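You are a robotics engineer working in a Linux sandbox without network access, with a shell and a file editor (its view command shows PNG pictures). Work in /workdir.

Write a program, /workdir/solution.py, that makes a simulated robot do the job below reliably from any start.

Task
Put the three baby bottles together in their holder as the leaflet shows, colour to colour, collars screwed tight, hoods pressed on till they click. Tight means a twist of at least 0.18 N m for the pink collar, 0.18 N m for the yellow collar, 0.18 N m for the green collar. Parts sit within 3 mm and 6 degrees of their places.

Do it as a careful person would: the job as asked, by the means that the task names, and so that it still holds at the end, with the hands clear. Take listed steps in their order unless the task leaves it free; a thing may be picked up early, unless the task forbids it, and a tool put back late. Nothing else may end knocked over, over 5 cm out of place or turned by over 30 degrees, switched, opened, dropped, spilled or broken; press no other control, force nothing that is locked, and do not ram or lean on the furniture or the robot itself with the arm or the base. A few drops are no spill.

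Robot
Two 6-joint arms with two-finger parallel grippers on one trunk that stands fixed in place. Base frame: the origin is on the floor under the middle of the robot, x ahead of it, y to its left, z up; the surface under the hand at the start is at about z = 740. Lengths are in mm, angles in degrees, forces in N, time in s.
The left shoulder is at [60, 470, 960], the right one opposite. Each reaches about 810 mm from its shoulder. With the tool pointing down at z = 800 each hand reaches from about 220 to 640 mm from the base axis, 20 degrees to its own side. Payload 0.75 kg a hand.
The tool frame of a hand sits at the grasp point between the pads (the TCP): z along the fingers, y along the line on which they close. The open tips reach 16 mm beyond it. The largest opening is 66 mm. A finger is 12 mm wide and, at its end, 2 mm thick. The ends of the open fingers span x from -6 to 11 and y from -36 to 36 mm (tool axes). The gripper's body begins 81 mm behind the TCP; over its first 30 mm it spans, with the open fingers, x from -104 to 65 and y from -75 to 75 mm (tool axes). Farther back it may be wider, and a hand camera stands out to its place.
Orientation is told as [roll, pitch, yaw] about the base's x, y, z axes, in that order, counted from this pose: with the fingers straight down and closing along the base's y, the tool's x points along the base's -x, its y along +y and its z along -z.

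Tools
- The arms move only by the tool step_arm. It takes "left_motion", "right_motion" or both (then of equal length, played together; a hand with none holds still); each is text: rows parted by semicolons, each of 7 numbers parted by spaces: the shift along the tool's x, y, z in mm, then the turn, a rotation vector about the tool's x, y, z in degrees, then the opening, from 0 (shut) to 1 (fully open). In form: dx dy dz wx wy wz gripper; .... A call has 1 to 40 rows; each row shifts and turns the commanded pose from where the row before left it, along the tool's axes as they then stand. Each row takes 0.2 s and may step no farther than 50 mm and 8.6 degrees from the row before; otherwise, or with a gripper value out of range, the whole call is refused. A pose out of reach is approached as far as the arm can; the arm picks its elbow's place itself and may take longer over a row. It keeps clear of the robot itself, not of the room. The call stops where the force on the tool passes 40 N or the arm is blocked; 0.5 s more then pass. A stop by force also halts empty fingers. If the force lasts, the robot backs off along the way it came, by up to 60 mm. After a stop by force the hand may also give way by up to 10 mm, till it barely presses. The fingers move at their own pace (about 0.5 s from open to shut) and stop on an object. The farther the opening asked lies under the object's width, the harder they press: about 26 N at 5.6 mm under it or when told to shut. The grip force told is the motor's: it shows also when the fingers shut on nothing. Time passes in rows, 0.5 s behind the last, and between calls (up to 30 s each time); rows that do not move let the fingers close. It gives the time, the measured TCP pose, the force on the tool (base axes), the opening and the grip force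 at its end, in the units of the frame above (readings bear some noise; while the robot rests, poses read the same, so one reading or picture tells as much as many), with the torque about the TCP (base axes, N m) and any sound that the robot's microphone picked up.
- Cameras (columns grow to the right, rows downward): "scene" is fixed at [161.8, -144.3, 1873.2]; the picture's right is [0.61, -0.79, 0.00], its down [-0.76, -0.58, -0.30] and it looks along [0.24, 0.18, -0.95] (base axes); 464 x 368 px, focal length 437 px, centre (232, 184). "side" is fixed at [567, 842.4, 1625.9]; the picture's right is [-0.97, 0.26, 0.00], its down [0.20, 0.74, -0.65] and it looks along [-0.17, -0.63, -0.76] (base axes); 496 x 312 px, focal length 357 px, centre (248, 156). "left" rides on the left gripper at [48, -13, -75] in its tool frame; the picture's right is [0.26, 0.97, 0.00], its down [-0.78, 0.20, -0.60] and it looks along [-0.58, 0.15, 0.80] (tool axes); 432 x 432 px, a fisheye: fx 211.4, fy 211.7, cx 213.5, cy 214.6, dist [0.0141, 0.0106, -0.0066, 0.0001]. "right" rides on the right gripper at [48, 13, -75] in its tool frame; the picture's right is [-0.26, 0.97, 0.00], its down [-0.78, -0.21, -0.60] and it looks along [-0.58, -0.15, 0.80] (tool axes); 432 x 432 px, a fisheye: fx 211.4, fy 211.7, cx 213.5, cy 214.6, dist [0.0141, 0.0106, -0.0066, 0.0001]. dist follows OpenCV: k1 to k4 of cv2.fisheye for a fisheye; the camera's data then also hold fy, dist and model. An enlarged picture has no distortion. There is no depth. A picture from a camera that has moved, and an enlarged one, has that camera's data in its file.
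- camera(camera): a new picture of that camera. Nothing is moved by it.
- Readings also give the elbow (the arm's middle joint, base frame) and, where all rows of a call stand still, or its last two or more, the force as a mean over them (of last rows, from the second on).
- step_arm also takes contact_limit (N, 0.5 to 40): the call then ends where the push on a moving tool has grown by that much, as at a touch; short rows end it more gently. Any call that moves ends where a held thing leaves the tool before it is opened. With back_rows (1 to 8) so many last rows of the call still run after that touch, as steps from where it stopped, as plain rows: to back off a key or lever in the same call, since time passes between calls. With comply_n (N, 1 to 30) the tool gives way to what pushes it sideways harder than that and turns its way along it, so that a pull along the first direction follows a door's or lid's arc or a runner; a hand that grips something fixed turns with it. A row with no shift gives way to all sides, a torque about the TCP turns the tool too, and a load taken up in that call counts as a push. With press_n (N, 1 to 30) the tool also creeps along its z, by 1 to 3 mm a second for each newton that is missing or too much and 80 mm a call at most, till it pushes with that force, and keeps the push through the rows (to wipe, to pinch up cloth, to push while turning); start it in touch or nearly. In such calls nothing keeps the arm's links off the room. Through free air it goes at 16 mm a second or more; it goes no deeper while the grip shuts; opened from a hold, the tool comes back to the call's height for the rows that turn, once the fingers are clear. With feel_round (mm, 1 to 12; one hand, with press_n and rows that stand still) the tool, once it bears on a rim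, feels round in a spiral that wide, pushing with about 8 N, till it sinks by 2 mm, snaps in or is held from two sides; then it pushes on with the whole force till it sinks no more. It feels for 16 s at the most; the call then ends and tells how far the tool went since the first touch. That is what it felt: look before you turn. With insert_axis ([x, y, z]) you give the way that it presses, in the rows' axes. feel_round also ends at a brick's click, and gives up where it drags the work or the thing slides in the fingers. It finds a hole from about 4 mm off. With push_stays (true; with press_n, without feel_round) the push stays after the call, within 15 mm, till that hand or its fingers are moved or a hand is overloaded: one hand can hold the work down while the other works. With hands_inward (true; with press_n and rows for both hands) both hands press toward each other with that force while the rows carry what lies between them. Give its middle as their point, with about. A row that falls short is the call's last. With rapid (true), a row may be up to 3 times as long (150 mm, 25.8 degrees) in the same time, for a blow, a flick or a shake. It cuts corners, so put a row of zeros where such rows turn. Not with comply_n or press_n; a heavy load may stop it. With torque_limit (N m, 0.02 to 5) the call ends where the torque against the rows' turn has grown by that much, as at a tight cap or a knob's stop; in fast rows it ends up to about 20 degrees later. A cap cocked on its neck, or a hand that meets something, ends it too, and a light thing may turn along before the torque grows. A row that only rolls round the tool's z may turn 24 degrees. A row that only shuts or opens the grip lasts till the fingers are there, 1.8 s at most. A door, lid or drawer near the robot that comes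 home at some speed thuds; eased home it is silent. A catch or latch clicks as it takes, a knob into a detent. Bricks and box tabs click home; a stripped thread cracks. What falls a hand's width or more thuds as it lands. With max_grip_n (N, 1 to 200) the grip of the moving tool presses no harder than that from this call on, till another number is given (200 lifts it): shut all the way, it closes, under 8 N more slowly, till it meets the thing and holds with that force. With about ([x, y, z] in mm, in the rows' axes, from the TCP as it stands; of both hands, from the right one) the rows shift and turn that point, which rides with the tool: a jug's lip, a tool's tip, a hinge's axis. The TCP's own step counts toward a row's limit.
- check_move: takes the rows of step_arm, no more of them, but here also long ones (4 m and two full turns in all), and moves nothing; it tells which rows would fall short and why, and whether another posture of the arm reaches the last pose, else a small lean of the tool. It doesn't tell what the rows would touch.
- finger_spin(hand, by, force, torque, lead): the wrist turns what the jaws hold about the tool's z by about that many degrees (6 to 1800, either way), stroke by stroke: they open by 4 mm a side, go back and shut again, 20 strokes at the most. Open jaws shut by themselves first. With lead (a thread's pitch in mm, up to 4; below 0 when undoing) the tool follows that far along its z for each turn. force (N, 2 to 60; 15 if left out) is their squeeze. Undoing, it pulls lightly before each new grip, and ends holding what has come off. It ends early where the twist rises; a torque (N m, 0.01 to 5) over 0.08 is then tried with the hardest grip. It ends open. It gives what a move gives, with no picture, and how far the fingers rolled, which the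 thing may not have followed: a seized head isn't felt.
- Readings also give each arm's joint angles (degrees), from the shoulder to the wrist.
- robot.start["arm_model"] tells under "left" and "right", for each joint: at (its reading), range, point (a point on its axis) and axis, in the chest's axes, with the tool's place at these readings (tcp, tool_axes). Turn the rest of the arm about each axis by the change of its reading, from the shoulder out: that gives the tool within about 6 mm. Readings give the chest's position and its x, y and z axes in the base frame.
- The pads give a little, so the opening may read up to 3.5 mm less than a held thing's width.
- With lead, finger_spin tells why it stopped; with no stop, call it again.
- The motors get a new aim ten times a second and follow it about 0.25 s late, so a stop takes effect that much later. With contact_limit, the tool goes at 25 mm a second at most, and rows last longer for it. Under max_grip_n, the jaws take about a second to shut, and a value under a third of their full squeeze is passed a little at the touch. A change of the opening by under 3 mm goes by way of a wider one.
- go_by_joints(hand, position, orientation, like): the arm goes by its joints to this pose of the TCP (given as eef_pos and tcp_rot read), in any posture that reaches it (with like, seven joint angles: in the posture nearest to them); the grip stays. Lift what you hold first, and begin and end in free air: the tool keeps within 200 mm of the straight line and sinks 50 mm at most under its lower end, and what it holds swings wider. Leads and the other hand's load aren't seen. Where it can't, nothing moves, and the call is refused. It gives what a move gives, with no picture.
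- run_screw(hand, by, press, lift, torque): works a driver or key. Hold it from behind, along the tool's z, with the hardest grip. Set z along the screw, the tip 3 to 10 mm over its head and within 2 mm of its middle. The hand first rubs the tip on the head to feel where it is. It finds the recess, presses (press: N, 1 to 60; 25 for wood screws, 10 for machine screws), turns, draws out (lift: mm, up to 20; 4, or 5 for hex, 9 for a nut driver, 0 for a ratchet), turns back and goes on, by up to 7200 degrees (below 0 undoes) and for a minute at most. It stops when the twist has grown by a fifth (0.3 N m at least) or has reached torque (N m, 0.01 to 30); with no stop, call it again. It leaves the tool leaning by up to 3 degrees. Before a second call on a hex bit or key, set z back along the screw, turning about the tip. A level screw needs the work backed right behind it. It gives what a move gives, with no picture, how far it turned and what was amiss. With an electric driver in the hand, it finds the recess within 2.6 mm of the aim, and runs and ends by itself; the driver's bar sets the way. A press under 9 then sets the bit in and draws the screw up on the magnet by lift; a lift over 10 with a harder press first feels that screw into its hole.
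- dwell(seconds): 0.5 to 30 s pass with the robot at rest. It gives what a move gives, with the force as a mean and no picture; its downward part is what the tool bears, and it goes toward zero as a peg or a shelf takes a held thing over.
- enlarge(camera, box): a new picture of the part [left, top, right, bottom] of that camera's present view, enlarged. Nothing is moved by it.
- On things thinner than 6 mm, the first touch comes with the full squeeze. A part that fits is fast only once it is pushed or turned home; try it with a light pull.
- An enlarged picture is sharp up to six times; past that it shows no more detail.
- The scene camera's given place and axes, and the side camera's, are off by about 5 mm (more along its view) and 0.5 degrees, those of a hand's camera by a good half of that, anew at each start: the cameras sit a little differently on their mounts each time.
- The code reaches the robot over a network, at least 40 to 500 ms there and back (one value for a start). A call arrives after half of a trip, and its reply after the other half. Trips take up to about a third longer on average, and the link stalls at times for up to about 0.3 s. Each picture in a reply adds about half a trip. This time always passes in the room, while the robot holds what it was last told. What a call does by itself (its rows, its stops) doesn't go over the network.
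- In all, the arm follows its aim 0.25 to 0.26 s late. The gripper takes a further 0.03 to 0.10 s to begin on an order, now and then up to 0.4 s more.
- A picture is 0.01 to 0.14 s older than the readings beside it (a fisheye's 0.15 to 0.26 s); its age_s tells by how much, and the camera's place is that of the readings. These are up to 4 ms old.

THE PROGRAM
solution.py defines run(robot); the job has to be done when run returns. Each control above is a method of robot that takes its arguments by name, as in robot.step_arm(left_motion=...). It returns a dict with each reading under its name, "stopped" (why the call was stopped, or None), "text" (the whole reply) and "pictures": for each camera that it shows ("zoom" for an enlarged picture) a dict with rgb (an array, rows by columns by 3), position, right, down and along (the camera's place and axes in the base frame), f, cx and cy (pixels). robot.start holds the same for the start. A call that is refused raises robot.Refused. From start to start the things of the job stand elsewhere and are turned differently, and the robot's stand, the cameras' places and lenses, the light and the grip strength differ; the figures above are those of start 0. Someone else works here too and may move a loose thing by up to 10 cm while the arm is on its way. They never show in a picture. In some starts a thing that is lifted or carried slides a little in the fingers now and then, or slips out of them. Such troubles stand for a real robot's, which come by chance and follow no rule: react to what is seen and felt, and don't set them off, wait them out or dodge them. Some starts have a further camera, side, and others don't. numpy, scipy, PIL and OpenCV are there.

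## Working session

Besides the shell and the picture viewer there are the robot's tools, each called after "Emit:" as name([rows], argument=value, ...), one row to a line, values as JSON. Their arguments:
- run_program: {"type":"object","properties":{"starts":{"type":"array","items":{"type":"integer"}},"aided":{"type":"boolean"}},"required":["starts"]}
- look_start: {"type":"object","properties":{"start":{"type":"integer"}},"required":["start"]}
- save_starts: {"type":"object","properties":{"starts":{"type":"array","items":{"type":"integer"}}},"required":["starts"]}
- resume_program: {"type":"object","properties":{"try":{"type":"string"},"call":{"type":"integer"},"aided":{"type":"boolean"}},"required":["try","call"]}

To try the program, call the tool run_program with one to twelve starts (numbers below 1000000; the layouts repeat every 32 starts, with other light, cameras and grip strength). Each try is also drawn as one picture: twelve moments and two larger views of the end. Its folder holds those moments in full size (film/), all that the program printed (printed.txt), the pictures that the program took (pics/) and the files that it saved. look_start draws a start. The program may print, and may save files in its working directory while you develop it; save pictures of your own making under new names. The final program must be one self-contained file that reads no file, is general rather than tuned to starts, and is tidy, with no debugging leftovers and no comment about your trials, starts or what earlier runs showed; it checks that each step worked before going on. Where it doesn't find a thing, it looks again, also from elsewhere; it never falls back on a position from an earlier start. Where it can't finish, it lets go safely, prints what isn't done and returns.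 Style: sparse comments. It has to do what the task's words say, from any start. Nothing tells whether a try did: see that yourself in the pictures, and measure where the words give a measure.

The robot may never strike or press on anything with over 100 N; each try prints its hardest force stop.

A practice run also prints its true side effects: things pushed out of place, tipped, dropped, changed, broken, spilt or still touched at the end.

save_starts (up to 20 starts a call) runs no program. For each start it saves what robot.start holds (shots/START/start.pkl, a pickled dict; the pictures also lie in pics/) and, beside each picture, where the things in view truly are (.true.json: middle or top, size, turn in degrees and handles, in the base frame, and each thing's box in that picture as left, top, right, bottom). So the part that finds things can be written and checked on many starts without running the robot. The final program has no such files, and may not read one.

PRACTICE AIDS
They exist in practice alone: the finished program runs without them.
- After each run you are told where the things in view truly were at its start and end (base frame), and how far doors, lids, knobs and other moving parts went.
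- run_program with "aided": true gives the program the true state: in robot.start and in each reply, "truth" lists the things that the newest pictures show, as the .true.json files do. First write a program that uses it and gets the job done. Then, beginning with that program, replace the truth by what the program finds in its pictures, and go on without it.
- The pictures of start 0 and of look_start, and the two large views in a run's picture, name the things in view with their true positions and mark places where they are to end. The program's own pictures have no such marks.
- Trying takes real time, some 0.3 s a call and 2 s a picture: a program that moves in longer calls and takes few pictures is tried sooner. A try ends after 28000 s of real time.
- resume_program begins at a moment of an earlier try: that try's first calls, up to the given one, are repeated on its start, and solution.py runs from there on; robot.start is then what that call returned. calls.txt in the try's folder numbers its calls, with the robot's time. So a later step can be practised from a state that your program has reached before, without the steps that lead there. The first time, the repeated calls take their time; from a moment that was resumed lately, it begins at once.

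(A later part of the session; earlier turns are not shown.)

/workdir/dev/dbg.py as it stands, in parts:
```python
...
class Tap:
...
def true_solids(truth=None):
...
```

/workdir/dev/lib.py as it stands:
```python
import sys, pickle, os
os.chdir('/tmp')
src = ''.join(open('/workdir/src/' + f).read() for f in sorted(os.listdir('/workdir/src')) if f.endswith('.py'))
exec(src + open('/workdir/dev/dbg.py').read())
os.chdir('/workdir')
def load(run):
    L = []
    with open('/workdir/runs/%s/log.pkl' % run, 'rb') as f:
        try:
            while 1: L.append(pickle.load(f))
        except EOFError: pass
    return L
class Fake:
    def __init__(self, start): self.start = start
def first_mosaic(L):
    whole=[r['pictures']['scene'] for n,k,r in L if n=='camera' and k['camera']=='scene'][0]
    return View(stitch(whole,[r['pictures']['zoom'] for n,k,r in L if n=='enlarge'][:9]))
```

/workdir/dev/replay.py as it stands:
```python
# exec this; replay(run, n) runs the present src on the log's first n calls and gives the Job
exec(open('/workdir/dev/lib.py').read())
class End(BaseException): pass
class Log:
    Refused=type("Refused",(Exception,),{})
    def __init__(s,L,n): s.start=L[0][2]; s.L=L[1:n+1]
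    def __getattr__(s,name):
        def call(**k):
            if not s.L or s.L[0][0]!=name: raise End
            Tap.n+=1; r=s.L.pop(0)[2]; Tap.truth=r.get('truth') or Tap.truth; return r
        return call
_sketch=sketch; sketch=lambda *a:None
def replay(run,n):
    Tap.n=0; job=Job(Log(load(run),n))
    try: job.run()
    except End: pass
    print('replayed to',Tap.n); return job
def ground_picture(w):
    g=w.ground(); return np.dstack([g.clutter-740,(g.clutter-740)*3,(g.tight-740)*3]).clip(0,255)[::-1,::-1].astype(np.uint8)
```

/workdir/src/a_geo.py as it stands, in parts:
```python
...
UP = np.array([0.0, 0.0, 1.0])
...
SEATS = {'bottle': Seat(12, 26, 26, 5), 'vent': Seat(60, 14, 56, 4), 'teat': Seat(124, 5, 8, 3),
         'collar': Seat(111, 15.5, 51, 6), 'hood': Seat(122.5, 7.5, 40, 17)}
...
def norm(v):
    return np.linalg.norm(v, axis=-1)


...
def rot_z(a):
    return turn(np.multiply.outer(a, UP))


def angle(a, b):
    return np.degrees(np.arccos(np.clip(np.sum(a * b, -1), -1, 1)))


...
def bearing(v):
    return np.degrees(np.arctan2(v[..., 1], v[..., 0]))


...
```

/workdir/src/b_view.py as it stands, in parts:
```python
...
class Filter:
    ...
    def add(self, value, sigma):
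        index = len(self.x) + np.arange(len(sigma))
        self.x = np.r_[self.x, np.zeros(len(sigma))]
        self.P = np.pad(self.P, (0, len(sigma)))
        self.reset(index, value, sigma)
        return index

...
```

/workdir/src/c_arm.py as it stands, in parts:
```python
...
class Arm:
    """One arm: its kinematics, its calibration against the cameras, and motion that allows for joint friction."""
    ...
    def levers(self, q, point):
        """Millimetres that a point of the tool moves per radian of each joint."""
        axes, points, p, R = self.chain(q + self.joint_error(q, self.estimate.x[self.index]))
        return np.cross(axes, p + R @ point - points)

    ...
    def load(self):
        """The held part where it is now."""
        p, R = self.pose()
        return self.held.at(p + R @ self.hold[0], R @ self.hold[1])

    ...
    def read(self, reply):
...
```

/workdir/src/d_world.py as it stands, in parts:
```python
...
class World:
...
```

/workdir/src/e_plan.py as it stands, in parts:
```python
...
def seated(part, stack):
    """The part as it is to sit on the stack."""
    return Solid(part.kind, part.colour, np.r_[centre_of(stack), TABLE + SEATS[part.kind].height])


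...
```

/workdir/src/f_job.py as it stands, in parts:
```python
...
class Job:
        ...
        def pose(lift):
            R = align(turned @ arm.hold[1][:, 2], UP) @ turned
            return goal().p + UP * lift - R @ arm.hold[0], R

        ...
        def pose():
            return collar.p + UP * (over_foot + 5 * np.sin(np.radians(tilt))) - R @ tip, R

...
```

Emit:
run_program(starts=[33,34,37,39,41,42], aided=true)

```text
start 33: the program ran to its end; ended at 1634 s after 969 calls; force stops 7, the hardest at 40 N; side effects: none; picture: runs/025_start33/film.png
truly, at the start (base frame, mm): bottle holder middle [523.0, 178.0, 759.0], turned -90.0 degrees; pink-banded feeding bottle middle [316.0, 510.0, 792.0], turned 99.0 degrees; vent tube middle [379.0, 603.0, 774.0], turned -98.0 degrees; teat middle [307.0, -90.0, 759.0], turned 27.0 degrees; yellow-banded feeding bottle middle [409.0, 348.0, 792.0], turned -12.0 degrees; vent tube middle [466.0, 539.0, 774.0], turned -170.0 degrees; teat middle [316.0, 88.0, 759.0], turned 55.0 degrees; green-banded feeding bottle middle [411.0, 447.0, 792.0], turned -44.0 degrees; vent tube middle [631.0, 272.0, 774.0], turned 173.0 degrees; teat middle [406.0, 59.0, 759.0], turned -22.0 degrees; pink collar middle [420.0, -60.0, 752.0], turned 21.0 degrees; pink hood middle [353.0, 223.0, 764.0], turned 145.0 degrees; yellow collar middle [577.0, -52.0, 752.0], turned -76.0 degrees; yellow hood middle [617.0, 49.0, 764.0], turned 175.0 degrees; green collar middle [572.0, -137.0, 752.0], turned -103.0 degrees; green hood middle [525.0, -250.0, 764.0], turned -133.0 degrees
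truly, at the end (base frame, mm): bottle holder middle [523.0, 179.0, 759.0], turned -90.0 degrees; pink-banded feeding bottle middle [525.0, 267.0, 804.0], turned -153.0 degrees; vent tube middle [522.0, 91.0, 834.0], turned -72.0 degrees; teat middle [522.0, 90.0, 883.0], turned 147.0 degrees; yellow-banded feeding bottle middle [523.0, 178.0, 804.0], turned -26.0 degrees; vent tube middle [524.0, 266.0, 834.0], turned 165.0 degrees; teat middle [523.0, 178.0, 883.0], turned 78.0 degrees; green-banded feeding bottle middle [521.0, 91.0, 804.0], turned 22.0 degrees; vent tube middle [523.0, 178.0, 834.0], turned 157.0 degrees; teat middle [524.0, 267.0, 883.0], turned 10.0 degrees; pink collar middle [525.0, 267.0, 857.0], turned -130.0 degrees; pink hood middle [525.0, 267.0, 887.0], turned 171.0 degrees; yellow collar middle [523.0, 178.0, 857.0], turned 148.0 degrees; yellow hood middle [523.0, 178.0, 887.0], turned -144.0 degrees; green collar middle [521.0, 91.0, 857.0], turned -151.0 degrees; green hood middle [521.0, 91.0, 887.0], turned -74.0 degrees
Trying again: the grip on the green collar is wrong.
Trying again: the pink hood would not go down.
Trying again: the pink hood would not go down.
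Trying again: the pink hood would not go down.
All three bottles are assembled.

start 34: the program ran to its end; ended at 1181 s after 616 calls; force stops 1, the hardest at 41 N; side effects: none; picture: runs/025_start34/film.png
truly, at the start (base frame, mm): bottle holder middle [418.0, 162.0, 759.0], turned 159.0 degrees; pink-banded feeding bottle middle [375.0, 423.0, 792.0], turned -3.0 degrees; vent tube middle [480.0, 635.0, 774.0], turned -142.0 degrees; teat middle [415.0, -154.0, 759.0], turned -54.0 degrees; yellow-banded feeding bottle middle [482.0, 450.0, 792.0], turned 98.0 degrees; vent tube middle [411.0, 532.0, 774.0], turned 157.0 degrees; teat middle [511.0, -236.0, 759.0], turned -143.0 degrees; green-banded feeding bottle middle [629.0, 287.0, 792.0], turned 25.0 degrees; vent tube middle [709.0, 566.0, 774.0], turned 3.0 degrees; teat middle [596.0, -99.0, 759.0], turned -18.0 degrees; pink collar middle [511.0, 9.0, 752.0], turned -121.0 degrees; pink hood middle [688.0, -192.0, 764.0], turned 62.0 degrees; yellow collar middle [363.0, -269.0, 752.0], turned 58.0 degrees; yellow hood middle [635.0, -21.0, 764.0], turned 7.0 degrees; green collar middle [486.0, -77.0, 752.0], turned 176.0 degrees; green hood middle [618.0, 181.0, 764.0], turned -94.0 degrees
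truly, at the end (base frame, mm): bottle holder middle [417.0, 162.0, 759.0], turned 159.0 degrees; pink-banded feeding bottle middle [499.0, 129.0, 804.0], turned -31.0 degrees; vent tube middle [499.0, 129.0, 834.0], turned 152.0 degrees; teat middle [419.0, 161.0, 883.0], turned 30.0 degrees; yellow-banded feeding bottle middle [418.0, 161.0, 804.0], turned 58.0 degrees; vent tube middle [336.0, 194.0, 834.0], turned 99.0 degrees; teat middle [499.0, 129.0, 883.0], turned -88.0 degrees; green-banded feeding bottle middle [336.0, 194.0, 804.0], turned 19.0 degrees; vent tube middle [419.0, 161.0, 834.0], turned -64.0 degrees; teat middle [336.0, 193.0, 883.0], turned 42.0 degrees; pink collar middle [499.0, 129.0, 857.0], turned 49.0 degrees; pink hood middle [499.0, 129.0, 887.0], turned 98.0 degrees; yellow collar middle [418.0, 161.0, 857.0], turned -72.0 degrees; yellow hood middle [418.0, 161.0, 887.0], turned 30.0 degrees; green collar middle [336.0, 194.0, 857.0], turned 20.0 degrees; green hood middle [336.0, 194.0, 887.0], turned -93.0 degrees
Trying again: the teat isn't where it was.
All three bottles are assembled.

start 37: the program ran to its end; ended at 1182 s after 616 calls; force stops 2, the hardest at 40 N; side effects: none; picture: runs/025_start37/film.png
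truly, at the start (base frame, mm): bottle holder middle [498.0, 133.0, 759.0], turned -73.0 degrees; pink-banded feeding bottle middle [316.0, 330.0, 792.0], turned -97.0 degrees; vent tube middle [283.0, 421.0, 774.0], turned -98.0 degrees; teat middle [363.0, 166.0, 759.0], turned -27.0 degrees; yellow-banded feeding bottle middle [376.0, 464.0, 792.0], turned -24.0 degrees; vent tube middle [440.0, 486.0, 753.0], turned 128.0 degrees; teat middle [568.0, -116.0, 759.0], turned 33.0 degrees; green-banded feeding bottle middle [325.0, 252.0, 792.0], turned 5.0 degrees; vent tube middle [461.0, 557.0, 774.0], turned 76.0 degrees; teat middle [284.0, -9.0, 759.0], turned -129.0 degrees; pink collar middle [299.0, -128.0, 752.0], turned -63.0 degrees; pink hood middle [343.0, -356.0, 764.0], turned -127.0 degrees; yellow collar middle [475.0, -122.0, 752.0], turned -80.0 degrees; yellow hood middle [530.0, -329.0, 764.0], turned 27.0 degrees; green collar middle [301.0, 70.0, 752.0], turned 113.0 degrees; green hood middle [380.0, -110.0, 764.0], turned 94.0 degrees
truly, at the end (base frame, mm): bottle holder middle [497.0, 134.0, 759.0], turned -73.0 degrees; pink-banded feeding bottle middle [471.0, 218.0, 804.0], turned -107.0 degrees; vent tube middle [471.0, 218.0, 834.0], turned 175.0 degrees; yellow-banded feeding bottle middle [498.0, 133.0, 804.0], turned -62.0 degrees; vent tube middle [523.0, 50.0, 834.0], turned 119.0 degrees; teat middle [523.0, 50.0, 883.0], turned 49.0 degrees; green-banded feeding bottle middle [523.0, 50.0, 804.0], turned -10.0 degrees; vent tube middle [498.0, 133.0, 834.0], turned 23.0 degrees; teat middle [471.0, 218.0, 883.0], turned -96.0 degrees; pink collar middle [471.0, 218.0, 857.0], turned 125.0 degrees; pink hood middle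 [471.0, 218.0, 887.0], turned -80.0 degrees; yellow collar middle [498.0, 133.0, 857.0], turned 138.0 degrees; yellow hood middle [498.0, 133.0, 887.0], turned 99.0 degrees; green collar middle [523.0, 50.0, 857.0], turned -79.0 degrees; green hood middle [523.0, 50.0, 887.0], turned 108.0 degrees
All three bottles are assembled.

start 39: the program ran to its end; ended at 1578 s after 739 calls; force stops 4, the hardest at 40 N; side effects: none; picture: runs/025_start39/film.png
truly, at the start (base frame, mm): bottle holder middle [569.0, 149.0, 759.0], turned -118.0 degrees; pink-banded feeding bottle middle [453.0, 441.0, 792.0], turned -11.0 degrees; vent tube middle [306.0, 458.0, 774.0], turned -125.0 degrees; teat middle [434.0, -180.0, 759.0], turned -155.0 degrees; yellow-banded feeding bottle middle [367.0, 561.0, 792.0], turned -35.0 degrees; vent tube middle [424.0, 356.0, 774.0], turned 127.0 degrees; teat middle [621.0, -163.0, 759.0], turned 2.0 degrees; green-banded feeding bottle middle [340.0, 298.0, 792.0], turned -159.0 degrees; vent tube middle [680.0, 383.0, 774.0], turned -102.0 degrees; teat middle [361.0, -52.0, 759.0], turned 11.0 degrees; pink collar middle [433.0, -353.0, 752.0], turned 157.0 degrees; pink hood middle [301.0, -275.0, 764.0], turned 100.0 degrees; yellow collar middle [346.0, 201.0, 752.0], turned 138.0 degrees; yellow hood middle [645.0, -271.0, 764.0], turned 152.0 degrees; green collar middle [476.0, -74.0, 752.0], turned 42.0 degrees; green hood middle [581.0, -62.0, 764.0], turned -162.0 degrees
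truly, at the end (base frame, mm): bottle holder middle [568.0, 150.0, 759.0], turned -118.0 degrees; pink-banded feeding bottle middle [609.0, 228.0, 804.0], turned -41.0 degrees; vent tube middle [525.0, 72.0, 834.0], turned 87.0 degrees; teat middle [609.0, 228.0, 883.0], turned -104.0 degrees; yellow-banded feeding bottle middle [567.0, 150.0, 804.0], turned -84.0 degrees; vent tube middle [609.0, 228.0, 834.0], turned 119.0 degrees; teat middle [526.0, 73.0, 883.0], turned 57.0 degrees; green-banded feeding bottle middle [526.0, 72.0, 804.0], turned -163.0 degrees; vent tube middle [567.0, 151.0, 834.0], turned -124.0 degrees; teat middle [567.0, 151.0, 883.0], turned 37.0 degrees; pink collar middle [609.0, 228.0, 857.0], turned 48.0 degrees; pink hood middle [609.0, 228.0, 887.0], turned 160.0 degrees; yellow collar middle [567.0, 150.0, 857.0], turned -38.0 degrees; yellow hood middle [567.0, 150.0, 887.0], turned -101.0 degrees; green collar middle [526.0, 72.0, 857.0], turned -100.0 degrees; green hood middle [526.0, 72.0, 887.0], turned -150.0 degrees
All three bottles are assembled.

start 41: the program ran to its end; ended at 1217 s after 587 calls; force stops 2, the hardest at 40 N; side effects: none; picture: runs/025_start41/film.png
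truly, at the start (base frame, mm): bottle holder middle [490.0, 167.0, 759.0], turned -75.0 degrees; pink-banded feeding bottle middle [360.0, 337.0, 792.0], turned 176.0 degrees; vent tube middle [653.0, 488.0, 774.0], turned -19.0 degrees; teat middle [396.0, -190.0, 759.0], turned 56.0 degrees; yellow-banded feeding bottle middle [339.0, 438.0, 792.0], turned 176.0 degrees; vent tube middle [660.0, 268.0, 774.0], turned -126.0 degrees; teat middle [536.0, -92.0, 759.0], turned -169.0 degrees; green-banded feeding bottle middle [452.0, 406.0, 792.0], turned 73.0 degrees; vent tube middle [450.0, 623.0, 774.0], turned 20.0 degrees; teat middle [631.0, -87.0, 759.0], turned 79.0 degrees; pink collar middle [644.0, 49.0, 752.0], turned 115.0 degrees; pink hood middle [471.0, -164.0, 764.0], turned 76.0 degrees; yellow collar middle [341.0, 85.0, 752.0], turned -3.0 degrees; yellow hood middle [572.0, -244.0, 764.0], turned -160.0 degrees; green collar middle [316.0, -104.0, 752.0], turned -65.0 degrees; green hood middle [648.0, 154.0, 764.0], turned 137.0 degrees
truly, at the end (base frame, mm): bottle holder middle [490.0, 167.0, 759.0], turned -75.0 degrees; pink-banded feeding bottle middle [467.0, 253.0, 804.0], turned 169.0 degrees; vent tube middle [467.0, 252.0, 834.0], turned -62.0 degrees; teat middle [490.0, 168.0, 883.0], turned 96.0 degrees; yellow-banded feeding bottle middle [489.0, 168.0, 804.0], turned 136.0 degrees; vent tube middle [512.0, 82.0, 834.0], turned 132.0 degrees; teat middle [467.0, 252.0, 883.0], turned -117.0 degrees; green-banded feeding bottle middle [513.0, 81.0, 804.0], turned -43.0 degrees; vent tube middle [489.0, 167.0, 834.0], turned -44.0 degrees; teat middle [513.0, 82.0, 883.0], turned 14.0 degrees; pink collar middle [467.0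, 253.0, 857.0], turned 75.0 degrees; pink hood middle [467.0, 253.0, 887.0], turned 138.0 degrees; yellow collar middle [489.0, 168.0, 857.0], turned -175.0 degrees; yellow hood middle [489.0, 168.0, 887.0], turned -100.0 degrees; green collar middle [513.0, 81.0, 857.0], turned 55.0 degrees; green hood middle [513.0, 81.0, 887.0], turned 126.0 degrees
All three bottles are assembled.

start 42: the program ran to its end; ended at 1073 s after 478 calls; force stops 0; side effects: none; picture: runs/025_start42/film.png
truly, at the start (base frame, mm): bottle holder middle [506.0, 210.0, 759.0], turned -94.0 degrees; pink-banded feeding bottle middle [445.0, 632.0, 792.0], turned 53.0 degrees; vent tube middle [648.0, 292.0, 774.0], turned 2.0 degrees; teat middle [627.0, 161.0, 759.0], turned -80.0 degrees; yellow-banded feeding bottle middle [658.0, 503.0, 792.0], turned 141.0 degrees; vent tube middle [316.0, 472.0, 774.0], turned 178.0 degrees; teat middle [441.0, -176.0, 759.0], turned 155.0 degrees; green-banded feeding bottle middle [457.0, 455.0, 792.0], turned 67.0 degrees; vent tube middle [560.0, 516.0, 785.0], turned -92.0 degrees; teat middle [391.0, 126.0, 759.0], turned 26.0 degrees; pink collar middle [534.0, -153.0, 752.0], turned 15.0 degrees; pink hood middle [638.0, -84.0, 764.0], turned 27.0 degrees; yellow collar middle [366.0, 209.0, 752.0], turned -141.0 degrees; yellow hood middle [317.0, -124.0, 764.0], turned -100.0 degrees; green collar middle [623.0, 61.0, 752.0], turned -166.0 degrees; green hood middle [398.0, -16.0, 764.0], turned 153.0 degrees
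truly, at the end (base frame, mm): bottle holder middle [506.0, 210.0, 759.0], turned -94.0 degrees; pink-banded feeding bottle middle [512.0, 298.0, 804.0], turned 4.0 degrees; vent tube middle [507.0, 209.0, 834.0], turned -34.0 degrees; teat middle [512.0, 298.0, 883.0], turned -81.0 degrees; yellow-banded feeding bottle middle [506.0, 210.0, 804.0], turned 103.0 degrees; vent tube middle [499.0, 123.0, 834.0], turned -122.0 degrees; teat middle [499.0, 123.0, 883.0], turned -167.0 degrees; green-banded feeding bottle middle [499.0, 122.0, 804.0], turned 22.0 degrees; vent tube middle [512.0, 298.0, 834.0], turned -174.0 degrees; teat middle [507.0, 209.0, 883.0], turned 38.0 degrees; pink collar middle [512.0, 298.0, 857.0], turned -124.0 degrees; pink hood middle [512.0, 298.0, 887.0], turned 54.0 degrees; yellow collar middle [506.0, 210.0, 857.0], turned 43.0 degrees; yellow hood middle [506.0, 210.0, 887.0], turned -62.0 degrees; green collar middle [499.0, 122.0, 857.0], turned 37.0 degrees; green hood middle [499.0, 122.0, 887.0], turned 165.0 degrees
All three bottles are assembled.
```

```bash
cd /workdir; cat > dev/sum.py <<'E'
# sum.py runs...: one compact line per event
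import sys,re
def nums(s): return [float(x) for x in re.findall(r'-?\d+\.?\d*(?:e-?\d+)?',s)]
mode=sys.argv[1]
for run in sys.argv[2:]:
    out=[]; F=0
    for l in open('/workdir/runs/%s/trace.txt'%run):
        m=re.match(r'\[(\d+)\] +(.*)',l)
        if not m: continue
        n,l=m.groups(); w=l.split()
        if w[0] in('TROUBLE','CHANGED','CRASH'): out.append('\n  !%s %s\n  '%(n,' '.join(w[1:])[:70]))
        if 'p' in mode:
            if w[0]=='PUT': out.append('| %s:%s%s'%(n,[x for x in w if x in('bottle','vent','teat','collar','hood')][0][0],w[w.index('tilt')+1]))
            if w[0]=='down':
                v=nums(l); out.append('ok' if v[2]<2.8 and (not out[-1].startswith('(') ) and 'h' not in out[-1] or 'snap' in l else '(%.1f %.1f %.0f F%d)'%(*v[:3],v[5]))
            if w[0]=='held':
                v=nums(l)
                if v[1]>v[0]+.05 or max(v[:2])<.4: out.append('SLID%s[%.2f %.2f %.1fmm %.0f°]'%(n,v[0],v[1],sum(x*x for x in v[8:11])**.5,sum(x*x for x in v[11:14])**.5))
        if 's' in mode:
            if w[0]=='STROKE': out.append(('\n  ' if 'SEEN' in out[-1:] or not any(w[1] in o for o in out) else '')+('%s %s:'%(n,w[1]) if not any(w[1] in o for o in out) else '')+'|t%s'%w[w.index('tilt')+1]); F=0
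            if w[0]=='collar' and w[1]=='grip':
                y=dict((k,int(v)) for k,v in re.findall(r'(\w+)\(\S+ \S+ \S+ y(-?\d+)',l)); out.append('w%.0f'%float(w[2])+(' d%d'%((y['col']-y['bot'])%360) if 'col' in y and 'bot' in y else ''))
            if w[0]=='pressed': F=nums(l); 
            if w[0]=='twist':
                v=nums(l.split('stopped')[0]); out.append(('P%d/%d '%(F[0],F[3]) if F else '')+'%d°F%dT%d%s'%(v[1],v[4],v[7],' TQ' if 'torque' in l else ' FORCE' if 'force' in l else ' STOP' if 'stopped' in l else ''))
            if w[0]=='inspect' and w[2]=='collar':
                y=dict((k,int(v)) for k,v in re.findall(r'(\w+)\(\S+ \S+ \S+ y(-?\d+)',l))
                if any(w[1] in o for o in out) and 'col' in y and 'bot' in y: out.append('=d%d'%((y['col']-y['bot'])%360))
    print(run,*out)
E
python3 dev/sum.py s 025_start{33,34,37,39,41,42}; grep "inspect.*hood" runs/025_start37/trace.txt | cut -c1-200
```

```text
025_start33 
  278 pink:|t0 w52 d207 290°F16T4 |t0 w53 d280 246°F19T3 |t0 w45 d35 P24/33 13°F5T0 TQ =d21 
  360 green:|t12 w52 d15 144°F17T-1 |t12 w52 d234 150°F15T4 |t12 w52 d86 150°F13T8 |t6 w52 d297 92°F15T4 |t6 w45 d208 P3/45 70°F-2T1 |t6 w45 d208 P27/26 2°F3T0 FORCE |t6 w43 d208 P0/43 70°F-1T2 |t6 w45 d208 P30/34 2°F2T-5 FORCE |t6 w26 d207 
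  !446 the grip on the green collar is wrong
   |t18 w51 d207 105°F4T-1 TQ |t18 w48 d189 14°F0T-4 TQ |t12 w53 d189 97°F2T-1 TQ |t18 w52 d189 17°F-2T-1 TQ |t12 w53 d189 149°F15T11 |t12 w51 d187 108°F4T0 TQ |t6 w53 d187 25°F14T13 |t6 w45 d187 P28/34 2°F1T-7 FORCE |t6 w45 d187 P28/33 2°F2T-4 FORCE |t6 w45 d187 P26/28 7°F2T-6 TQ =d187 
  601 yellow:|t0 w51 d359 290°F16T2 |t0 w51 d71 246°F14T3 |t0 w45 d186 P29/34 4°F2T-2 FORCE |t0 w45 d184 P25/33 13°F4T-2 TQ =d172 
  !698 the pink hood would not go down
   
  !759 the pink hood would not go down
   =d23 
  !831 the pink hood would not go down
  
025_start34 
  !184 the teat isn't where it was
   
  310 yellow:|t0 w52 d55 290°F19T9 |t0 w51 d128 246°F24T17 |t0 w45 d244 P27/33 8°F2T0 FORCE |t0 w46 d238 P24/26 10°F0T-8 TQ =d229 
  421 green:|t0 w51 d186 290°F19T12 |t0 w52 d257 246°F17T13 |t0 w44 d12 P26/27 12°F4T-3 TQ =d1 
  474 pink:|t0 w51 d266 290°F17T10 |t0 w52 d338 246°F17T9 |t0 w45 d96 P26/31 18°F4T1 TQ =d80
025_start37 
  286 yellow:|t0 w52 d26 290°F16T3 |t0 w52 d103 246°F17T4 |t0 w45 d219 P22/28 8°F3T0 FORCE |t0 w45 d212 P26/34 13°F2T0 TQ =d200 
  367 pink:|t0 w53 d59 290°F18T6 |t0 w53 d131 246°F17T8 |t0 w44 d248 P24/32 25°F4T-1 TQ =d232 
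  425 green:|t24 w52 d120 108°F12T8 |t24 w53 d10 108°F14T11 |t24 w52 d263 108°F14T7 |t24 w53 d156 108°F12T12 |t24 w53 d49 104°F14T8 |t18 w45 d306 P27/33 1°F1T-3 FORCE |t18 w45 d306 P24/31 26°F0T-1 TQ =d291
025_start39 
  296 pink:|t18 w52 d276 144°F15T10 |t18 w52 d133 144°F16T6 |t18 w53 d351 144°F16T10 |t12 w52 d207 104°F15T7 |t12 w45 d103 P27/32 1°F-1T1 FORCE |t12 w44 d98 P25/29 7°F-2T-2 FORCE |t12 w45 d90 P25/27 5°F2T1 TQ =d89 
  391 yellow:|t18 w53 d233 138°F14T11 |t18 w52 d97 138°F12T8 |t18 w51 d321 144°F15T4 |t12 w53 d177 116°F14T3 |t12 w46 d62 P28/32 3°F-1T-4 FORCE |t12 w45 d56 P25/30 5°F-1T-4 FORCE |t12 w44 d50 P22/30 7°F1T-6 TQ =d46 
  541 green:|t24 w52 d250 126°F15T10 |t24 w53 d127 126°F15T11 |t24 w53 d2 132°F14T10 |t18 w52 d232 120°F14T6 |t12 w52 d110 31°F17T4 |t12 w44 d79 P24/24 21°F3T3 TQ =d62
025_start41 
  296 green:|t12 w52 d284 156°F14T1 |t12 w52 d132 156°F13T8 |t12 w52 d337 162°F15T8 |t6 w53 d176 62°F16T0 |t6 w45 d115 P5/45 70°F-1T3 |t6 w45 d113 P30/29 1°F3T-4 FORCE |t6 w44 d117 P25/32 20°F5T-1 TQ =d98 
  379 yellow:|t0 w52 d236 290°F16T0 |t0 w52 d305 246°F16T-1 |t0 w44 d57 P25/34 9°F-1T4 TQ =d49 
  453 pink:|t0 w52 d92 290°F17T0 |t0 w53 d164 246°F17T-2 |t0 w45 d280 P27/37 13°F2T-3 TQ =d265
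025_start42 
  242 yellow:|t0 w53 d126 290°F16T7 |t0 w53 d197 246°F16T1 |t0 w44 d310 P21/32 10°F0T-4 TQ =d300 
  312 pink:|t0 w53 d58 290°F17T1 |t0 w53 d129 245°F18T10 |t0 w46 d246 P25/33 16°F1T-8 TQ =d231 
  368 green:|t0 w53 d201 290°F15T5 |t0 w53 d274 246°F15T4 |t0 w45 d37 P20/32 32°F4T1 TQ =d14
[533] inspect green hood 0.76 [-0.   0.  -0.6] 0.7 0.77 tub(523 50 800 y119 t0) tea(523 50 864 y49 t0) bot(523 50 752 y-11 t0) col(523 50 845 y-79 t0) hoo(523 50 862 y108 t0)
[577] inspect pink hood 0.81 [-0.4  0.4 -0.3] 0.8 0.81 bot(471 218 752 y-107 t0) tub(471 218 800 y175 t0) tea(471 218 864 y-96 t0) col(471 218 845 y125 t0) hoo(471 218 862 y-80 t0)
[615] inspect yellow hood 0.89 [-0.5  0.5 -0.4] 2.6 0.78 hol(497 134 740 y-73 t0) tea(498 134 864 y-5 t0) bot(498 133 752 y-62 t0) tub(498 133 800 y23 t0) col(498 133 845 y138 t0) hoo(498 133 862 y99 
```

```bash
cd /workdir; python3 dev/sum.py p 025_start{33,34,37,39,41,42}
```

```text
025_start33 | 37:v24 ok | 55:h36 (0.9 0.9 -0 F8) | 70:b0 ok | 92:b6 ok | 110:b30 ok | 128:v0 ok | 146:v12 (0.6 -1.6 12 F0) (0.0 -0.2 0 F9) | 172:v0 ok | 191:t0 ok | 210:t0 ok | 229:t12 (2.6 -2.5 5 F7) (0.4 -0.8 0 F4) | 253:c18 (3.5 -2.4 8 F7) SLID263[0.20 0.55 2.0mm 20°] (1.3 0.0 15 F7) (-1.9 0.2 0 F4) | 319:c12 SLID321[0.54 0.61 1.2mm 1°] ok | 337:c12 (1.3 -1.0 14 F7) (2.4 -1.9 9 F8) SLID351[0.34 0.67 1.5mm 11°] ok 
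  !446 the grip on the green collar is wrong
   | 556:c30 ok | 575:c0 SLID577[0.42 0.56 0.6mm 1°] (3.6 -1.6 14 F3) (1.0 -0.4 14 F6) (-0.4 0.4 -0 F8) | 654:h0 (2.4 0.6 8 F13) (1.3 -1.6 8 F13) (1.3 -2.2 9 F15) (0.6 -2.8 10 F16) (2.2 -3.1 9 F16) (1.8 0.1 10 F7) SLID692[0.37 0.47 1.9mm 4°] (1.3 -3.1 11 F20) 
  !698 the pink hood would not go down
   | 711:h0 SLID713[0.26 0.20 1.4mm 1°] SLID715[0.33 0.30 0.6mm 3°] (2.0 -2.4 12 F10) SLID723[0.35 0.34 5.6mm 2°] (2.0 -1.7 10 F21) SLID731[0.39 0.46 1.5mm 8°] (3.0 -1.0 9 F22) (1.8 -2.8 10 F19) (1.2 -2.4 10 F21) (1.5 -2.4 11 F21) SLID756[0.30 0.44 4.0mm 9°] (3.9 0.4 9 F19) 
  !759 the pink hood would not go down
   | 772:h18 (1.6 -1.8 2 F10) | 791:h0 SLID793[0.37 0.35 5.8mm 7°] (2.7 -2.8 7 F15) (0.3 -1.7 9 F5) (2.6 -0.5 9 F12) (0.6 -2.9 9 F16) (3.2 -0.9 10 F16) SLID822[0.38 0.36 0.8mm 6°] (1.5 0.2 10 F13) (1.1 -3.2 9 F16) 
  !831 the pink hood would not go down
   | 844:h6 SLID846[0.22 0.19 1.0mm 1°] (1.7 -2.7 9 F15) (0.9 -1.1 10 F14) (1.7 -2.5 11 F14) (1.9 -1.3 10 F15) ok | 890:h0 (0.4 -0.2 0 F8) | 908:h12 ok | 930:h0 (-0.0 0.5 0 F9) | 948:h0 (3.2 0.6 4 F5) ok
025_start34 | 35:b0 ok | 53:b0 ok | 76:b24 ok | 95:v0 ok | 114:v0 ok | 132:v18 ok | 152:t0 ok | 171:t0 ok 
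  !184 the teat isn't where it was
   | 205:t0 ok | 223:t0 ok | 242:t24 ok | 260:t0 ok | 280:c0 ok | 299:c0 ok | 364:c6 SLID366[0.52 0.59 0.9mm 1°] ok | 382:c0 (1.3 -2.1 14 F11) (1.7 -1.7 13 F9) (1.3 -3.1 13 F11) (0.0 -0.9 15 F17) (2.0 0.1 15 F15) (-1.1 0.3 -1 F13) | 461:c18 ok | 520:h18 ok | 541:h30 (0.6 0.4 1 F6) | 561:h0 ok | 582:h51 (1.1 2.5 9 F3) (0.6 1.9 8 F7) (2.8 3.1 6 F6) (-1.2 1.0 9 F7) ok
025_start37 | 35:b0 ok | 54:b0 ok | 72:b18 ok | 92:v0 ok | 112:v0 ok | 131:v62 SLID133[0.53 0.61 1.5mm 4°] ok | 155:t0 ok | 173:t0 ok | 196:t12 ok | 214:t18 (1.1 -0.5 5 F0) (3.3 -0.8 4 F2) (-0.7 -0.3 -0 F9) | 247:c0 ok | 266:c0 (1.4 -2.4 13 F12) (-0.6 1.6 -2 F14) | 338:c0 ok | 356:c0 ok | 411:c18 ok | 523:h30 ok | 542:h0 (0.7 1.1 -1 F8) | 560:h0 (3.0 -1.5 5 F11) ok | 586:h0 (1.2 0.0 -0 F5) | 604:h0 ok
025_start39 | 35:b12 ok | 54:b12 ok | 75:b12 ok | 93:v18 ok | 111:v12 ok | 129:v12 ok | 151:t0 ok | 169:t12 ok | 187:t12 (1.1 0.1 5 F0) (1.6 -0.0 -0 F11) | 211:t18 ok | 230:t12 (0.9 -2.0 4 F0) (0.4 0.6 -0 F5) | 260:c0 ok | 278:c12 (1.7 -0.9 14 F7) (-0.4 0.6 -1 F7) | 378:c12 ok | 470:c6 ok | 488:c18 (3.1 -1.0 13 F5) (-0.9 0.3 14 F5) (2.1 -1.1 4 F5) (0.8 -2.2 4 F6) (0.7 -1.4 13 F5) (0.6 -1.8 13 F8) (0.2 0.9 -1 F11) | 615:h0 (-0.3 -1.0 0 F7) | 633:h12 (2.1 -0.2 6 F0) ok | 658:h18 (1.7 0.4 1 F9) | 678:h12 ok | 701:h24 (1.7 -0.0 1 F7) | 720:h18 (2.9 -1.3 8 F6) ok
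025_start41 | 35:h30 (0.4 -1.6 0 F7) | 51:c41 ok | 67:b0 ok | 88:b6 ok | 106:b0 ok | 127:v0 ok | 145:v6 ok | 163:v30 ok | 184:t0 ok | 202:t0 ok | 223:t12 ok | 241:t0 ok | 260:t41 ok | 284:c18 ok | 368:c0 ok | 418:c0 (4.4 -0.0 9 F15) (3.3 -2.6 11 F16) SLID434[0.51 0.57 2.6mm 10°] (0.1 0.4 13 F12) (1.4 -1.5 13 F7) (-1.0 0.0 -1 F16) | 495:h0 (-0.1 0.4 0 F8) | 513:h0 ok | 535:h0 (-0.7 -1.2 -0 F7) | 553:h0 ok | 572:h18 ok
025_start42 | 40:b0 ok | 59:b0 ok | 80:b6 ok | 98:v41 ok | 116:v30 ok | 135:v0 ok | 155:t0 ok | 174:t0 ok | 192:t0 ok | 213:t18 ok | 231:c0 ok | 283:c0 ok | 301:c0 ok | 355:c36 ok | 410:h24 ok | 428:h6 ok | 448:h30 (1.6 0.5 2 F6) | 466:h0 ok
```

```bash
cd /workdir; cat > dev/ent.py <<'E'
exec(open('/workdir/dev/replay.py').read())
REC=[]
_look=World.look; _put=Job.put
def put(s,arm,stack,spot):
    global CUR; CUR=(stack,spot,Tap.n); 
    try: return _put(s,arm,stack,spot)
    finally: CUR=None
CUR=None
def look(s,arm):
    v=_look(s,arm)
    if arm.held and CUR and not CUR[1]:
        l=arm.load(); g=seated(arm.held,CUR[0]); T=true_solids(); off=l.middle-g.middle
        base=CUR[0][-1]; tb=[t for t in T if t.kind==base.kind and norm(t.p-base.p)<20]; th=[t for t in T if t.kind==l.kind and norm(t.p-l.p)<20]
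        if tb and th:
            tb,th=tb[0],th[0]; true=th.middle-tb.middle-(g.middle-base.middle)*UP; R=rot_z(bearing(arm.pose()[1][:,1])-90)
            REC.append(dict(run=RUN,n=Tap.n,put=CUR[2],kind=l.kind,h=off[2]-SEATS[l.kind].entry,est=off@R,err=(off-true)@R,lean=l.lean,tilt=th.tilt,btilt=getattr(tb,'tilt',0),tool=angle(arm.pose()[1][:,2],-UP),rad=bearing(g.p-arm.shoulder)-bearing(R[:,0])))
    return v
World.look=look; Job.put=put
for RUN in sys.argv[2:]: replay(RUN,9999)
pickle.dump(REC,open('/tmp/ent_%s.pkl'%sys.argv[1],'wb'))
E
export OMP_NUM_THREADS=1 OPENBLAS_NUM_THREADS=1; (python3 dev/ent.py a 025_start{33,41,42} & python3 dev/ent.py b 025_start{34,37,39}; wait) | grep replayed
cat > dev/ent2.py <<'E'
import pickle,numpy as np,sys
np.set_printoptions(precision=1,suppress=True,linewidth=200)
R=pickle.load(open('/tmp/ent_a.pkl','rb'))+pickle.load(open('/tmp/ent_b.pkl','rb'))
for kind in('bottle','vent','teat','collar','hood'):
    seen=set(); S=[]
    for d in R:
        if d['kind']==kind and d['h']<8 and (d['run'],d['put']) not in seen: seen.add((d['run'],d['put'])); S.append(d)
    e=np.array([d['err'] for d in S]); print(kind,len(S),'err mean',e.mean(0),'sd',e.std(0),'max',np.abs(e).max(0),'true tilt %.1f'%np.mean([d['tilt'] for d in S]))
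    if kind in sys.argv: 
        for d in S: print('  ',d['run'][-2:],d['n'],'err',d['err'],'est',d['est'][:2],'lean %.0f true %d base %d tool %d rad %d'%(d['lean'],d['tilt'],d['btilt'],d['tool'],(d['rad']+180)%360-180))
E
python3 dev/ent2.py collar hood
```

```text
replayed to 616
replayed to 616
replayed to 739
replayed to 969
replayed to 587
replayed to 478
bottle 18 err mean [0.2 0.1 0.3] sd [0.4 0.5 0.3] max [0.7 0.9 0.9] true tilt 0.2
vent 18 err mean [0.5 0.2 0.3] sd [0.6 0.5 0.5] max [2.5 1.9 1.5] true tilt 0.7
teat 18 err mean [-0.1 -0.1 -0.8] sd [0.6 0.5 0.9] max [1.8 1.  2.2] true tilt 0.9
collar 18 err mean [ 0.2 -0.1 -0.1] sd [0.7 0.6 0.7] max [1.6 1.2 1.5] true tilt 0.1
   33 257 err [-0.2 -0.2 -0.7] est [ 2.  -0.3] lean 0 true 0 base 0 tool 18 rad 0
   33 341 err [1.1 0.9 1.5] est [ 0.1 -1.1] lean 0 true 0 base 0 tool 12 rad -3
   33 580 err [-0.4 -0.8 -0.6] est [-2.2  1.6] lean 0 true 0 base 0 tool 0 rad 3
   41 288 err [ 0.5  0.9 -0.3] est [1.1 0.1] lean 0 true 0 base 0 tool 18 rad -5
   41 372 err [-0.6  0.  -0.6] est [0.2 0.6] lean 1 true 0 base 0 tool 0 rad 0
   41 422 err [ 0.7  0.5 -0.4] est [-1.1 -0.4] lean 0 true 0 base 0 tool 0 rad -4
   42 235 err [-0.3 -0.1 -1. ] est [-0.1  1.3] lean 0 true 0 base 0 tool 0 rad 5
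   42 305 err [ 1.2 -0.5  0.8] est [-0.1  0. ] lean 0 true 0 base 0 tool 0 rad 2
   42 360 err [ 0.6 -0.  -0. ] est [-0.3 -0.4] lean 0 true 0 base 0 tool 36 rad -14
   34 303 err [-0.3 -0.5  0.3] est [0.5 0.1] lean 0 true 0 base 0 tool 0 rad -4
   34 386 err [ 1.6 -0.8 -1.1] est [0.1 2. ] lean 0 true 1 base 0 tool 0 rad 3
   34 465 err [-0.2  0.5  0.4] est [-2.3  1.1] lean 0 true 0 base 0 tool 18 rad 10
   37 270 err [-0.3  0.  -0.8] est [ 1.1 -0.2] lean 0 true 0 base 0 tool 0 rad -2
   37 360 err [-0.5  0.6  0.1] est [ 0.1 -0.2] lean 0 true 0 base 0 tool 0 rad 3
   37 415 err [ 0.4 -1.2 -0.1] est [0.2 1.6] lean 0 true 1 base 1 tool 17 rad 5
   39 282 err [ 0.7 -0.7 -0.4] est [ 0.7 -0.7] lean 0 true 0 base 0 tool 12 rad 0
   39 382 err [ 0.9 -0.1  1.3] est [-0.5  0.2] lean 0 true 0 base 0 tool 12 rad 4
   39 492 err [-0.7  0.3  0. ] est [0.7 0.1] lean 0 true 0 base 0 tool 18 rad -4
hood 20 err mean [-1.3 -0.2  0. ] sd [2.2 0.9 1.7] max [7.5 3.4 5.6] true tilt 1.3
   33 658 err [-2.  -0.7  0.8] est [-1.5  0.7] lean 1 true 1 base 0 tool 0 rad 0
   33 715 err [-7.5 -3.4  5.6] est [ 2.1 -0.2] lean 1 true 8 base 0 tool 5 rad 0
   33 795 err [-3.9 -0.5  1.4] est [-1.2  0.7] lean 1 true 1 base 0 tool 0 rad 0
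   33 849 err [-7.2 -1.6  2.7] est [-0.9 -1. ] lean 0 true 4 base 0 tool 3 rad 0
   33 912 err [ 0.1  0.1 -0.3] est [ 2.7 -1.8] lean 0 true 1 base 0 tool 11 rad -3
   33 959 err [-1.3 -0.  -1.6] est [0.3 1.1] lean 2 true 7 base 0 tool 4 rad 3
   41 517 err [-0.4 -0.1 -0.7] est [0.1 1.2] lean 1 true 0 base 0 tool 0 rad -4
   41 557 err [-0.5  0.1 -2.5] est [-0.5  0.1] lean 1 true 0 base 0 tool 0 rad 0
   41 576 err [-0.6 -0.  -1.1] est [-0.8 -1.4] lean 0 true 0 base 0 tool 18 rad -5
   42 414 err [ 0.5  0.1 -0.6] est [0.5 0.1] lean 1 true 0 base 0 tool 24 rad 5
   42 432 err [ 0.4  0.4 -1. ] est [-0.9 -1.1] lean 0 true 0 base 0 tool 5 rad 9
   42 470 err [ 0.   0.  -0.3] est [-0.7  0.7] lean 0 true 1 base 0 tool 0 rad 26
   34 524 err [-0.7  0.5 -0.4] est [ 1.4 -0.1] lean 0 true 1 base 0 tool 17 rad 3
   34 565 err [ 0.1  0.3 -1.1] est [-0.7 -0.3] lean 0 true 1 base 0 tool 1 rad 0
   34 586 err [-1.3  0.2 -0.2] est [-0.8 -0.6] lean 1 true 0 base 0 tool 51 rad 1
   37 527 err [-0.5  0.  -0.5] est [-0.5  0. ] lean 0 true 0 base 0 tool 29 rad 5
   37 564 err [-0.6  0.1  0.8] est [0.1 0.8] lean 1 true 0 base 0 tool 0 rad 15
   37 608 err [ 0.3  0.4 -0.1] est [-0.3  1.2] lean 0 true 0 base 0 tool 0 rad -2
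   39 637 err [-0.7  0.9 -1.1] est [ 0.1 -0.9] lean 0 true 1 base 0 tool 12 rad 0
   39 724 err [-0.1 -0.2  0.3] est [-0.1 -0.2] lean 0 true 0 base 0 tool 17 rad 31
```

```bash
cd /workdir; cat > dev/rec.py <<'E'
exec(open('/workdir/dev/replay.py').read())
REC=[]
_follow=Arm.follow
def follow(s,path,push=None,rest=0,**o):
    d=dict(run=RUN,side=s.side,q0=s.q.copy(),c0=s.centre.copy(),s0=s.slack.copy(),p0=s.push,path=np.array(path),push=push,rest=rest,held=s.held and s.held.kind,pl0=s.planned.copy(),caller=sys._getframe(1).f_code.co_name if sys._getframe(1).f_code.co_name!='move' else sys._getframe(2).f_code.co_name,F0=s.force.copy())
    st=_follow(s,path,push,rest,**o); d.update(q1=s.q.copy(),s1=s.slack.copy(),stop=st,n=Tap.n,J=np.radians(s.levers(s.q,UP*12))@rot_z(s.q[0]),F=s.force@rot_z(s.q[0])); REC.append(d); return st
Arm.follow=follow
for RUN in sys.argv[2:]: replay(RUN,9999)
pickle.dump(REC,open('/tmp/rec_%s.pkl'%sys.argv[1],'wb'))
E
export OMP_NUM_THREADS=1 OPENBLAS_NUM_THREADS=1; (python3 dev/rec.py a 025_start{33,41,42} & python3 dev/rec.py b 025_start{34,37,39}; wait) | grep -c replayed
cat > /tmp/b.py <<'E'
import pickle,numpy as np
np.set_printoptions(precision=2,suppress=True,linewidth=200)
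R=pickle.load(open('/tmp/rec_a.pkl','rb'))+pickle.load(open('/tmp/rec_b.pkl','rb'))
def show(name,S):
    e=np.array([(d['q1']-d['path'][-1]) for d in S]); x=np.array([(d['q1']-d['path'][-1])@d['J'] for d in S])
    print(name,len(S),'xyz',x.mean(0),x.std(0),'q',e.mean(0),e.std(0))
first=[d for d in R if d['caller']=='put' and d['push']==0 and d['p0'] is None and not d['stop']]
for k in('vent','bottle','collar','teat','hood'): show(k,[d for d in first if d['held']==k])
show('collar ok',[d for d in first if d['held']=='collar' and ((d['q1']-d['path'][-1])@d['J'])[2]<3])
show('descend',[d for d in R if d['caller']=='descend' and not d['stop']])
show('settle',[d for d in R if d['caller']=='settle' and not d['stop']])
show('to entry',[d for d in R if d['caller']=='put' and d['push'] is None and d['p0'] is None and not d['stop']])
show('back up',[d for d in R if d['caller']=='put' and d['push'] is None and d['p0'] is not None and not d['stop']])
for d in [d for d in first if d['held'] in('vent',)][:18]: print(d['s0'].astype(int),d['s1'].astype(int),d['path'][-1]-d['c0'],'e',d['q1']-d['path'][-1],(d['q1']-d['path'][-1])@d['J'])
E
python3 /tmp/b.py | sed -E 's/ +/ /g'
```

```text
6
vent 20 xyz [ 0.06 -0.26 -0.13] [0.85 0.63 1.87] q [-0. 0.06 -0.07 -0.02 0.05 -0.06] [0.07 0.15 0.36 0.25 0.34 0.31]
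bottle 18 xyz [-0.06 0.15 -0.19] [0.67 0.34 1.2 ] q [ 0. -0.03 0.09 0.05 -0.08 -0.04] [0.05 0.18 0.35 0.14 0.31 0.23]
collar 51 xyz [ 1.18 -0.18 2.31] [1.2 0.67 2.48] q [-0.02 -0.1 -0.28 0.04 0.1 -0.05] [0.09 0.26 0.28 0.33 0.26 0.47]
teat 32 xyz [ 0.24 -0.04 1.22] [1.21 0.62 1.65] q [-0.01 -0.03 -0.15 0.02 0.13 -0.03] [0.07 0.22 0.45 0.13 0.3 0.17]
hood 65 xyz [ 1.69 -0.48 5.16] [1.48 1.15 4.2 ] q [-0.03 -0.35 -0.34 -0.06 0.13 0.08] [0.12 0.39 0.43 0.26 0.33 0.34]
collar ok 28 xyz [ 0.43 -0.25 0.27] [0.87 0.56 0.96] q [-0.02 0.09 -0.21 0.02 0.13 -0.01] [0.08 0.13 0.3 0.36 0.21 0.46]
descend 408 xyz [-0.12 0. -0.11] [0.91 0.7 1.39] q [ 0. 0.01 0. 0.01 0.03 -0.03] [0.08 0.21 0.41 0.18 0.34 0.24]
settle 403 xyz [ 0.08 -0.07 0.2 ] [1.14 0.76 2.06] q [-0.01 -0.03 0.02 0. -0.04 -0.03] [0.08 0.25 0.45 0.15 0.36 0.22]
to entry 136 xyz [-0.14 0.12 -0.22] [0.96 0.9 1.55] q [ 0.02 0.03 -0.02 -0.01 0.05 0.01] [0.11 0.24 0.44 0.22 0.35 0.26]
back up 59 xyz [ 0.17 -0.1 0.21] [0.95 0.9 1.43] q [-0.01 -0.02 0.01 -0.02 -0.06 0.01] [0.1 0.21 0.42 0.18 0.34 0.23]
[-1 1 1 1 -1 -1] [-1 1 1 -1 -1 1] [ 0.02 0.78 0.27 -0.1 -1.22 0.22] e [-0.02 -0.06 0.28 -0.45 -0.48 0.63] [-0.04 -0.98 -0.26]
[-1 1 1 1 -1 -1] [-1 1 1 1 -1 -1] [-0.03 0.4 1.11 0.08 -1.59 -0.07] e [ 0.06 0.06 -0.21 -0.14 0.15 0.13] [0.32 0.04 0.55]
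[-1 -1 1 1 -1 -1] [-1 -1 1 1 -1 -1] [-0.01 -0.31 2.4 -0.01 -2.92 -0.12] e [-0.11 -0.02 -0.87 0.06 0.73 -0.07] [ 1.26 -0.93 4.82]
[ 1 1 -1 1 1 1] [ 1 1 1 1 -1 -1] [-0.03 0.01 1.98 0.18 -2.32 -0.12] e [ 0.03 0.47 -0.1 -0.16 0. 0.1 ] [-0.33 -0.24 -4.34]
[-1 1 1 1 -1 -1] [-1 1 1 1 -1 -1] [-0.06 1.19 0.12 0.02 -0.43 -0.13] e [ 0.04 0.22 0.28 -0. -0.02 0.17] [-1.79 0.39 -3.35]
[-1 1 1 1 -1 -1] [-1 1 1 -1 -1 1] [ 0.06 0.2 1.85 -0.1 -2.28 0.18] e [-0.07 0.15 0.1 0.05 -0.17 -0.24] [-0.15 -0.51 -1.9 ]
[-1 1 1 1 -1 -1] [-1 1 1 1 -1 -1] [-0.02 0.34 1.7 0.03 -2.63 -0.16] e [ 0.01 -0.05 -0. -0.07 0.06 0.36] [-0.13 -0.15 0.4 ]
[-1 1 1 1 -1 -1] [-1 1 1 1 -1 -1] [-0.13 0.59 1.58 0.89 -2.87 -1.06] e [ 0.02 -0.08 -0.05 0.25 0.14 -0.3 ] [-0.02 0.75 0.97]
[-1 1 1 -1 -1 1] [ 1 1 1 -1 -1 1] [ 0.13 1.04 0.8 -4.15 -1.41 4.69] e [-0.12 0.04 -0.1 0.07 0.3 -0.33] [-0.4 -1.87 -0.07]
[-1 1 1 -1 1 1] [-1 1 1 -1 -1 1] [ 0.01 0.79 1.31 -0.77 -2.8 0.93] e [-0.01 0.08 -0.22 0.6 0.51 -0.71] [-0.43 0.66 -0.39]
[-1 1 1 1 -1 -1] [-1 1 -1 1 -1 -1] [-0.23 1.3 -0.37 0.53 -0.24 -0.35] e [ 0.15 0.17 -0.4 -0.32 0.26 0.13] [0.98 0.2 0.48]
[ 1 1 1 1 1 -1] [-1 -1 1 1 -1 -1] [-0.22 -0.18 1.98 0.42 -2.33 -0.16] e [ 0.11 0.05 -0.64 -0.27 0.48 0.11] [0.9 0.07 2.87]
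[ 1 1 1 1 -1 -1] [-1 1 1 1 -1 -1] [-0.27 0.78 1.11 0.54 -2.1 -0.37] e [ 0.07 -0.04 0.11 -0.33 0.11 0.14] [-1.05 -0.6 -0.22]
[-1 1 1 -1 -1 1] [-1 1 1 -1 -1 1] [ 0.01 0.32 2. -0.35 -3.39 0.44] e [-0.08 0.08 0.05 0.03 -0.16 -0.32] [ 0.09 -0.57 -0.75]
[ 1 -1 1 1 1 -1] [ 1 1 -1 1 -1 -1] [ 0.03 1.02 -0.3 0.07 -0.38 0.05] e [-0.05 0.14 -0.45 -0.1 -0.17 -0.08] [ 2.34 -0.78 0.95]
[-1 1 1 1 -1 -1] [-1 1 1 1 -1 -1] [ 0.01 0.38 1.32 -0.04 -1.97 -0.09] e [-0.06 -0.13 0.38 0.12 -0.31 0.02] [-0.72 -0.13 -0.73]
[ 1 1 1 1 -1 -1] [-1 1 -1 -1 -1 -1] [-0.08 1.21 -0.59 -0.29 -0.05 -0.44] e [ 0.02 0.03 0.21 0.41 -0.01 -0.57] [-0.3 0.56 -0.32]
[-1 1 1 1 -1 -1] [-1 -1 1 1 -1 -1] [-0.09 -0.35 2.64 0.26 -3.11 -0.18] e [ 0.08 0.27 -0.54 -0.22 0.45 0.12] [ 0.39 0.22 -0.07]
```

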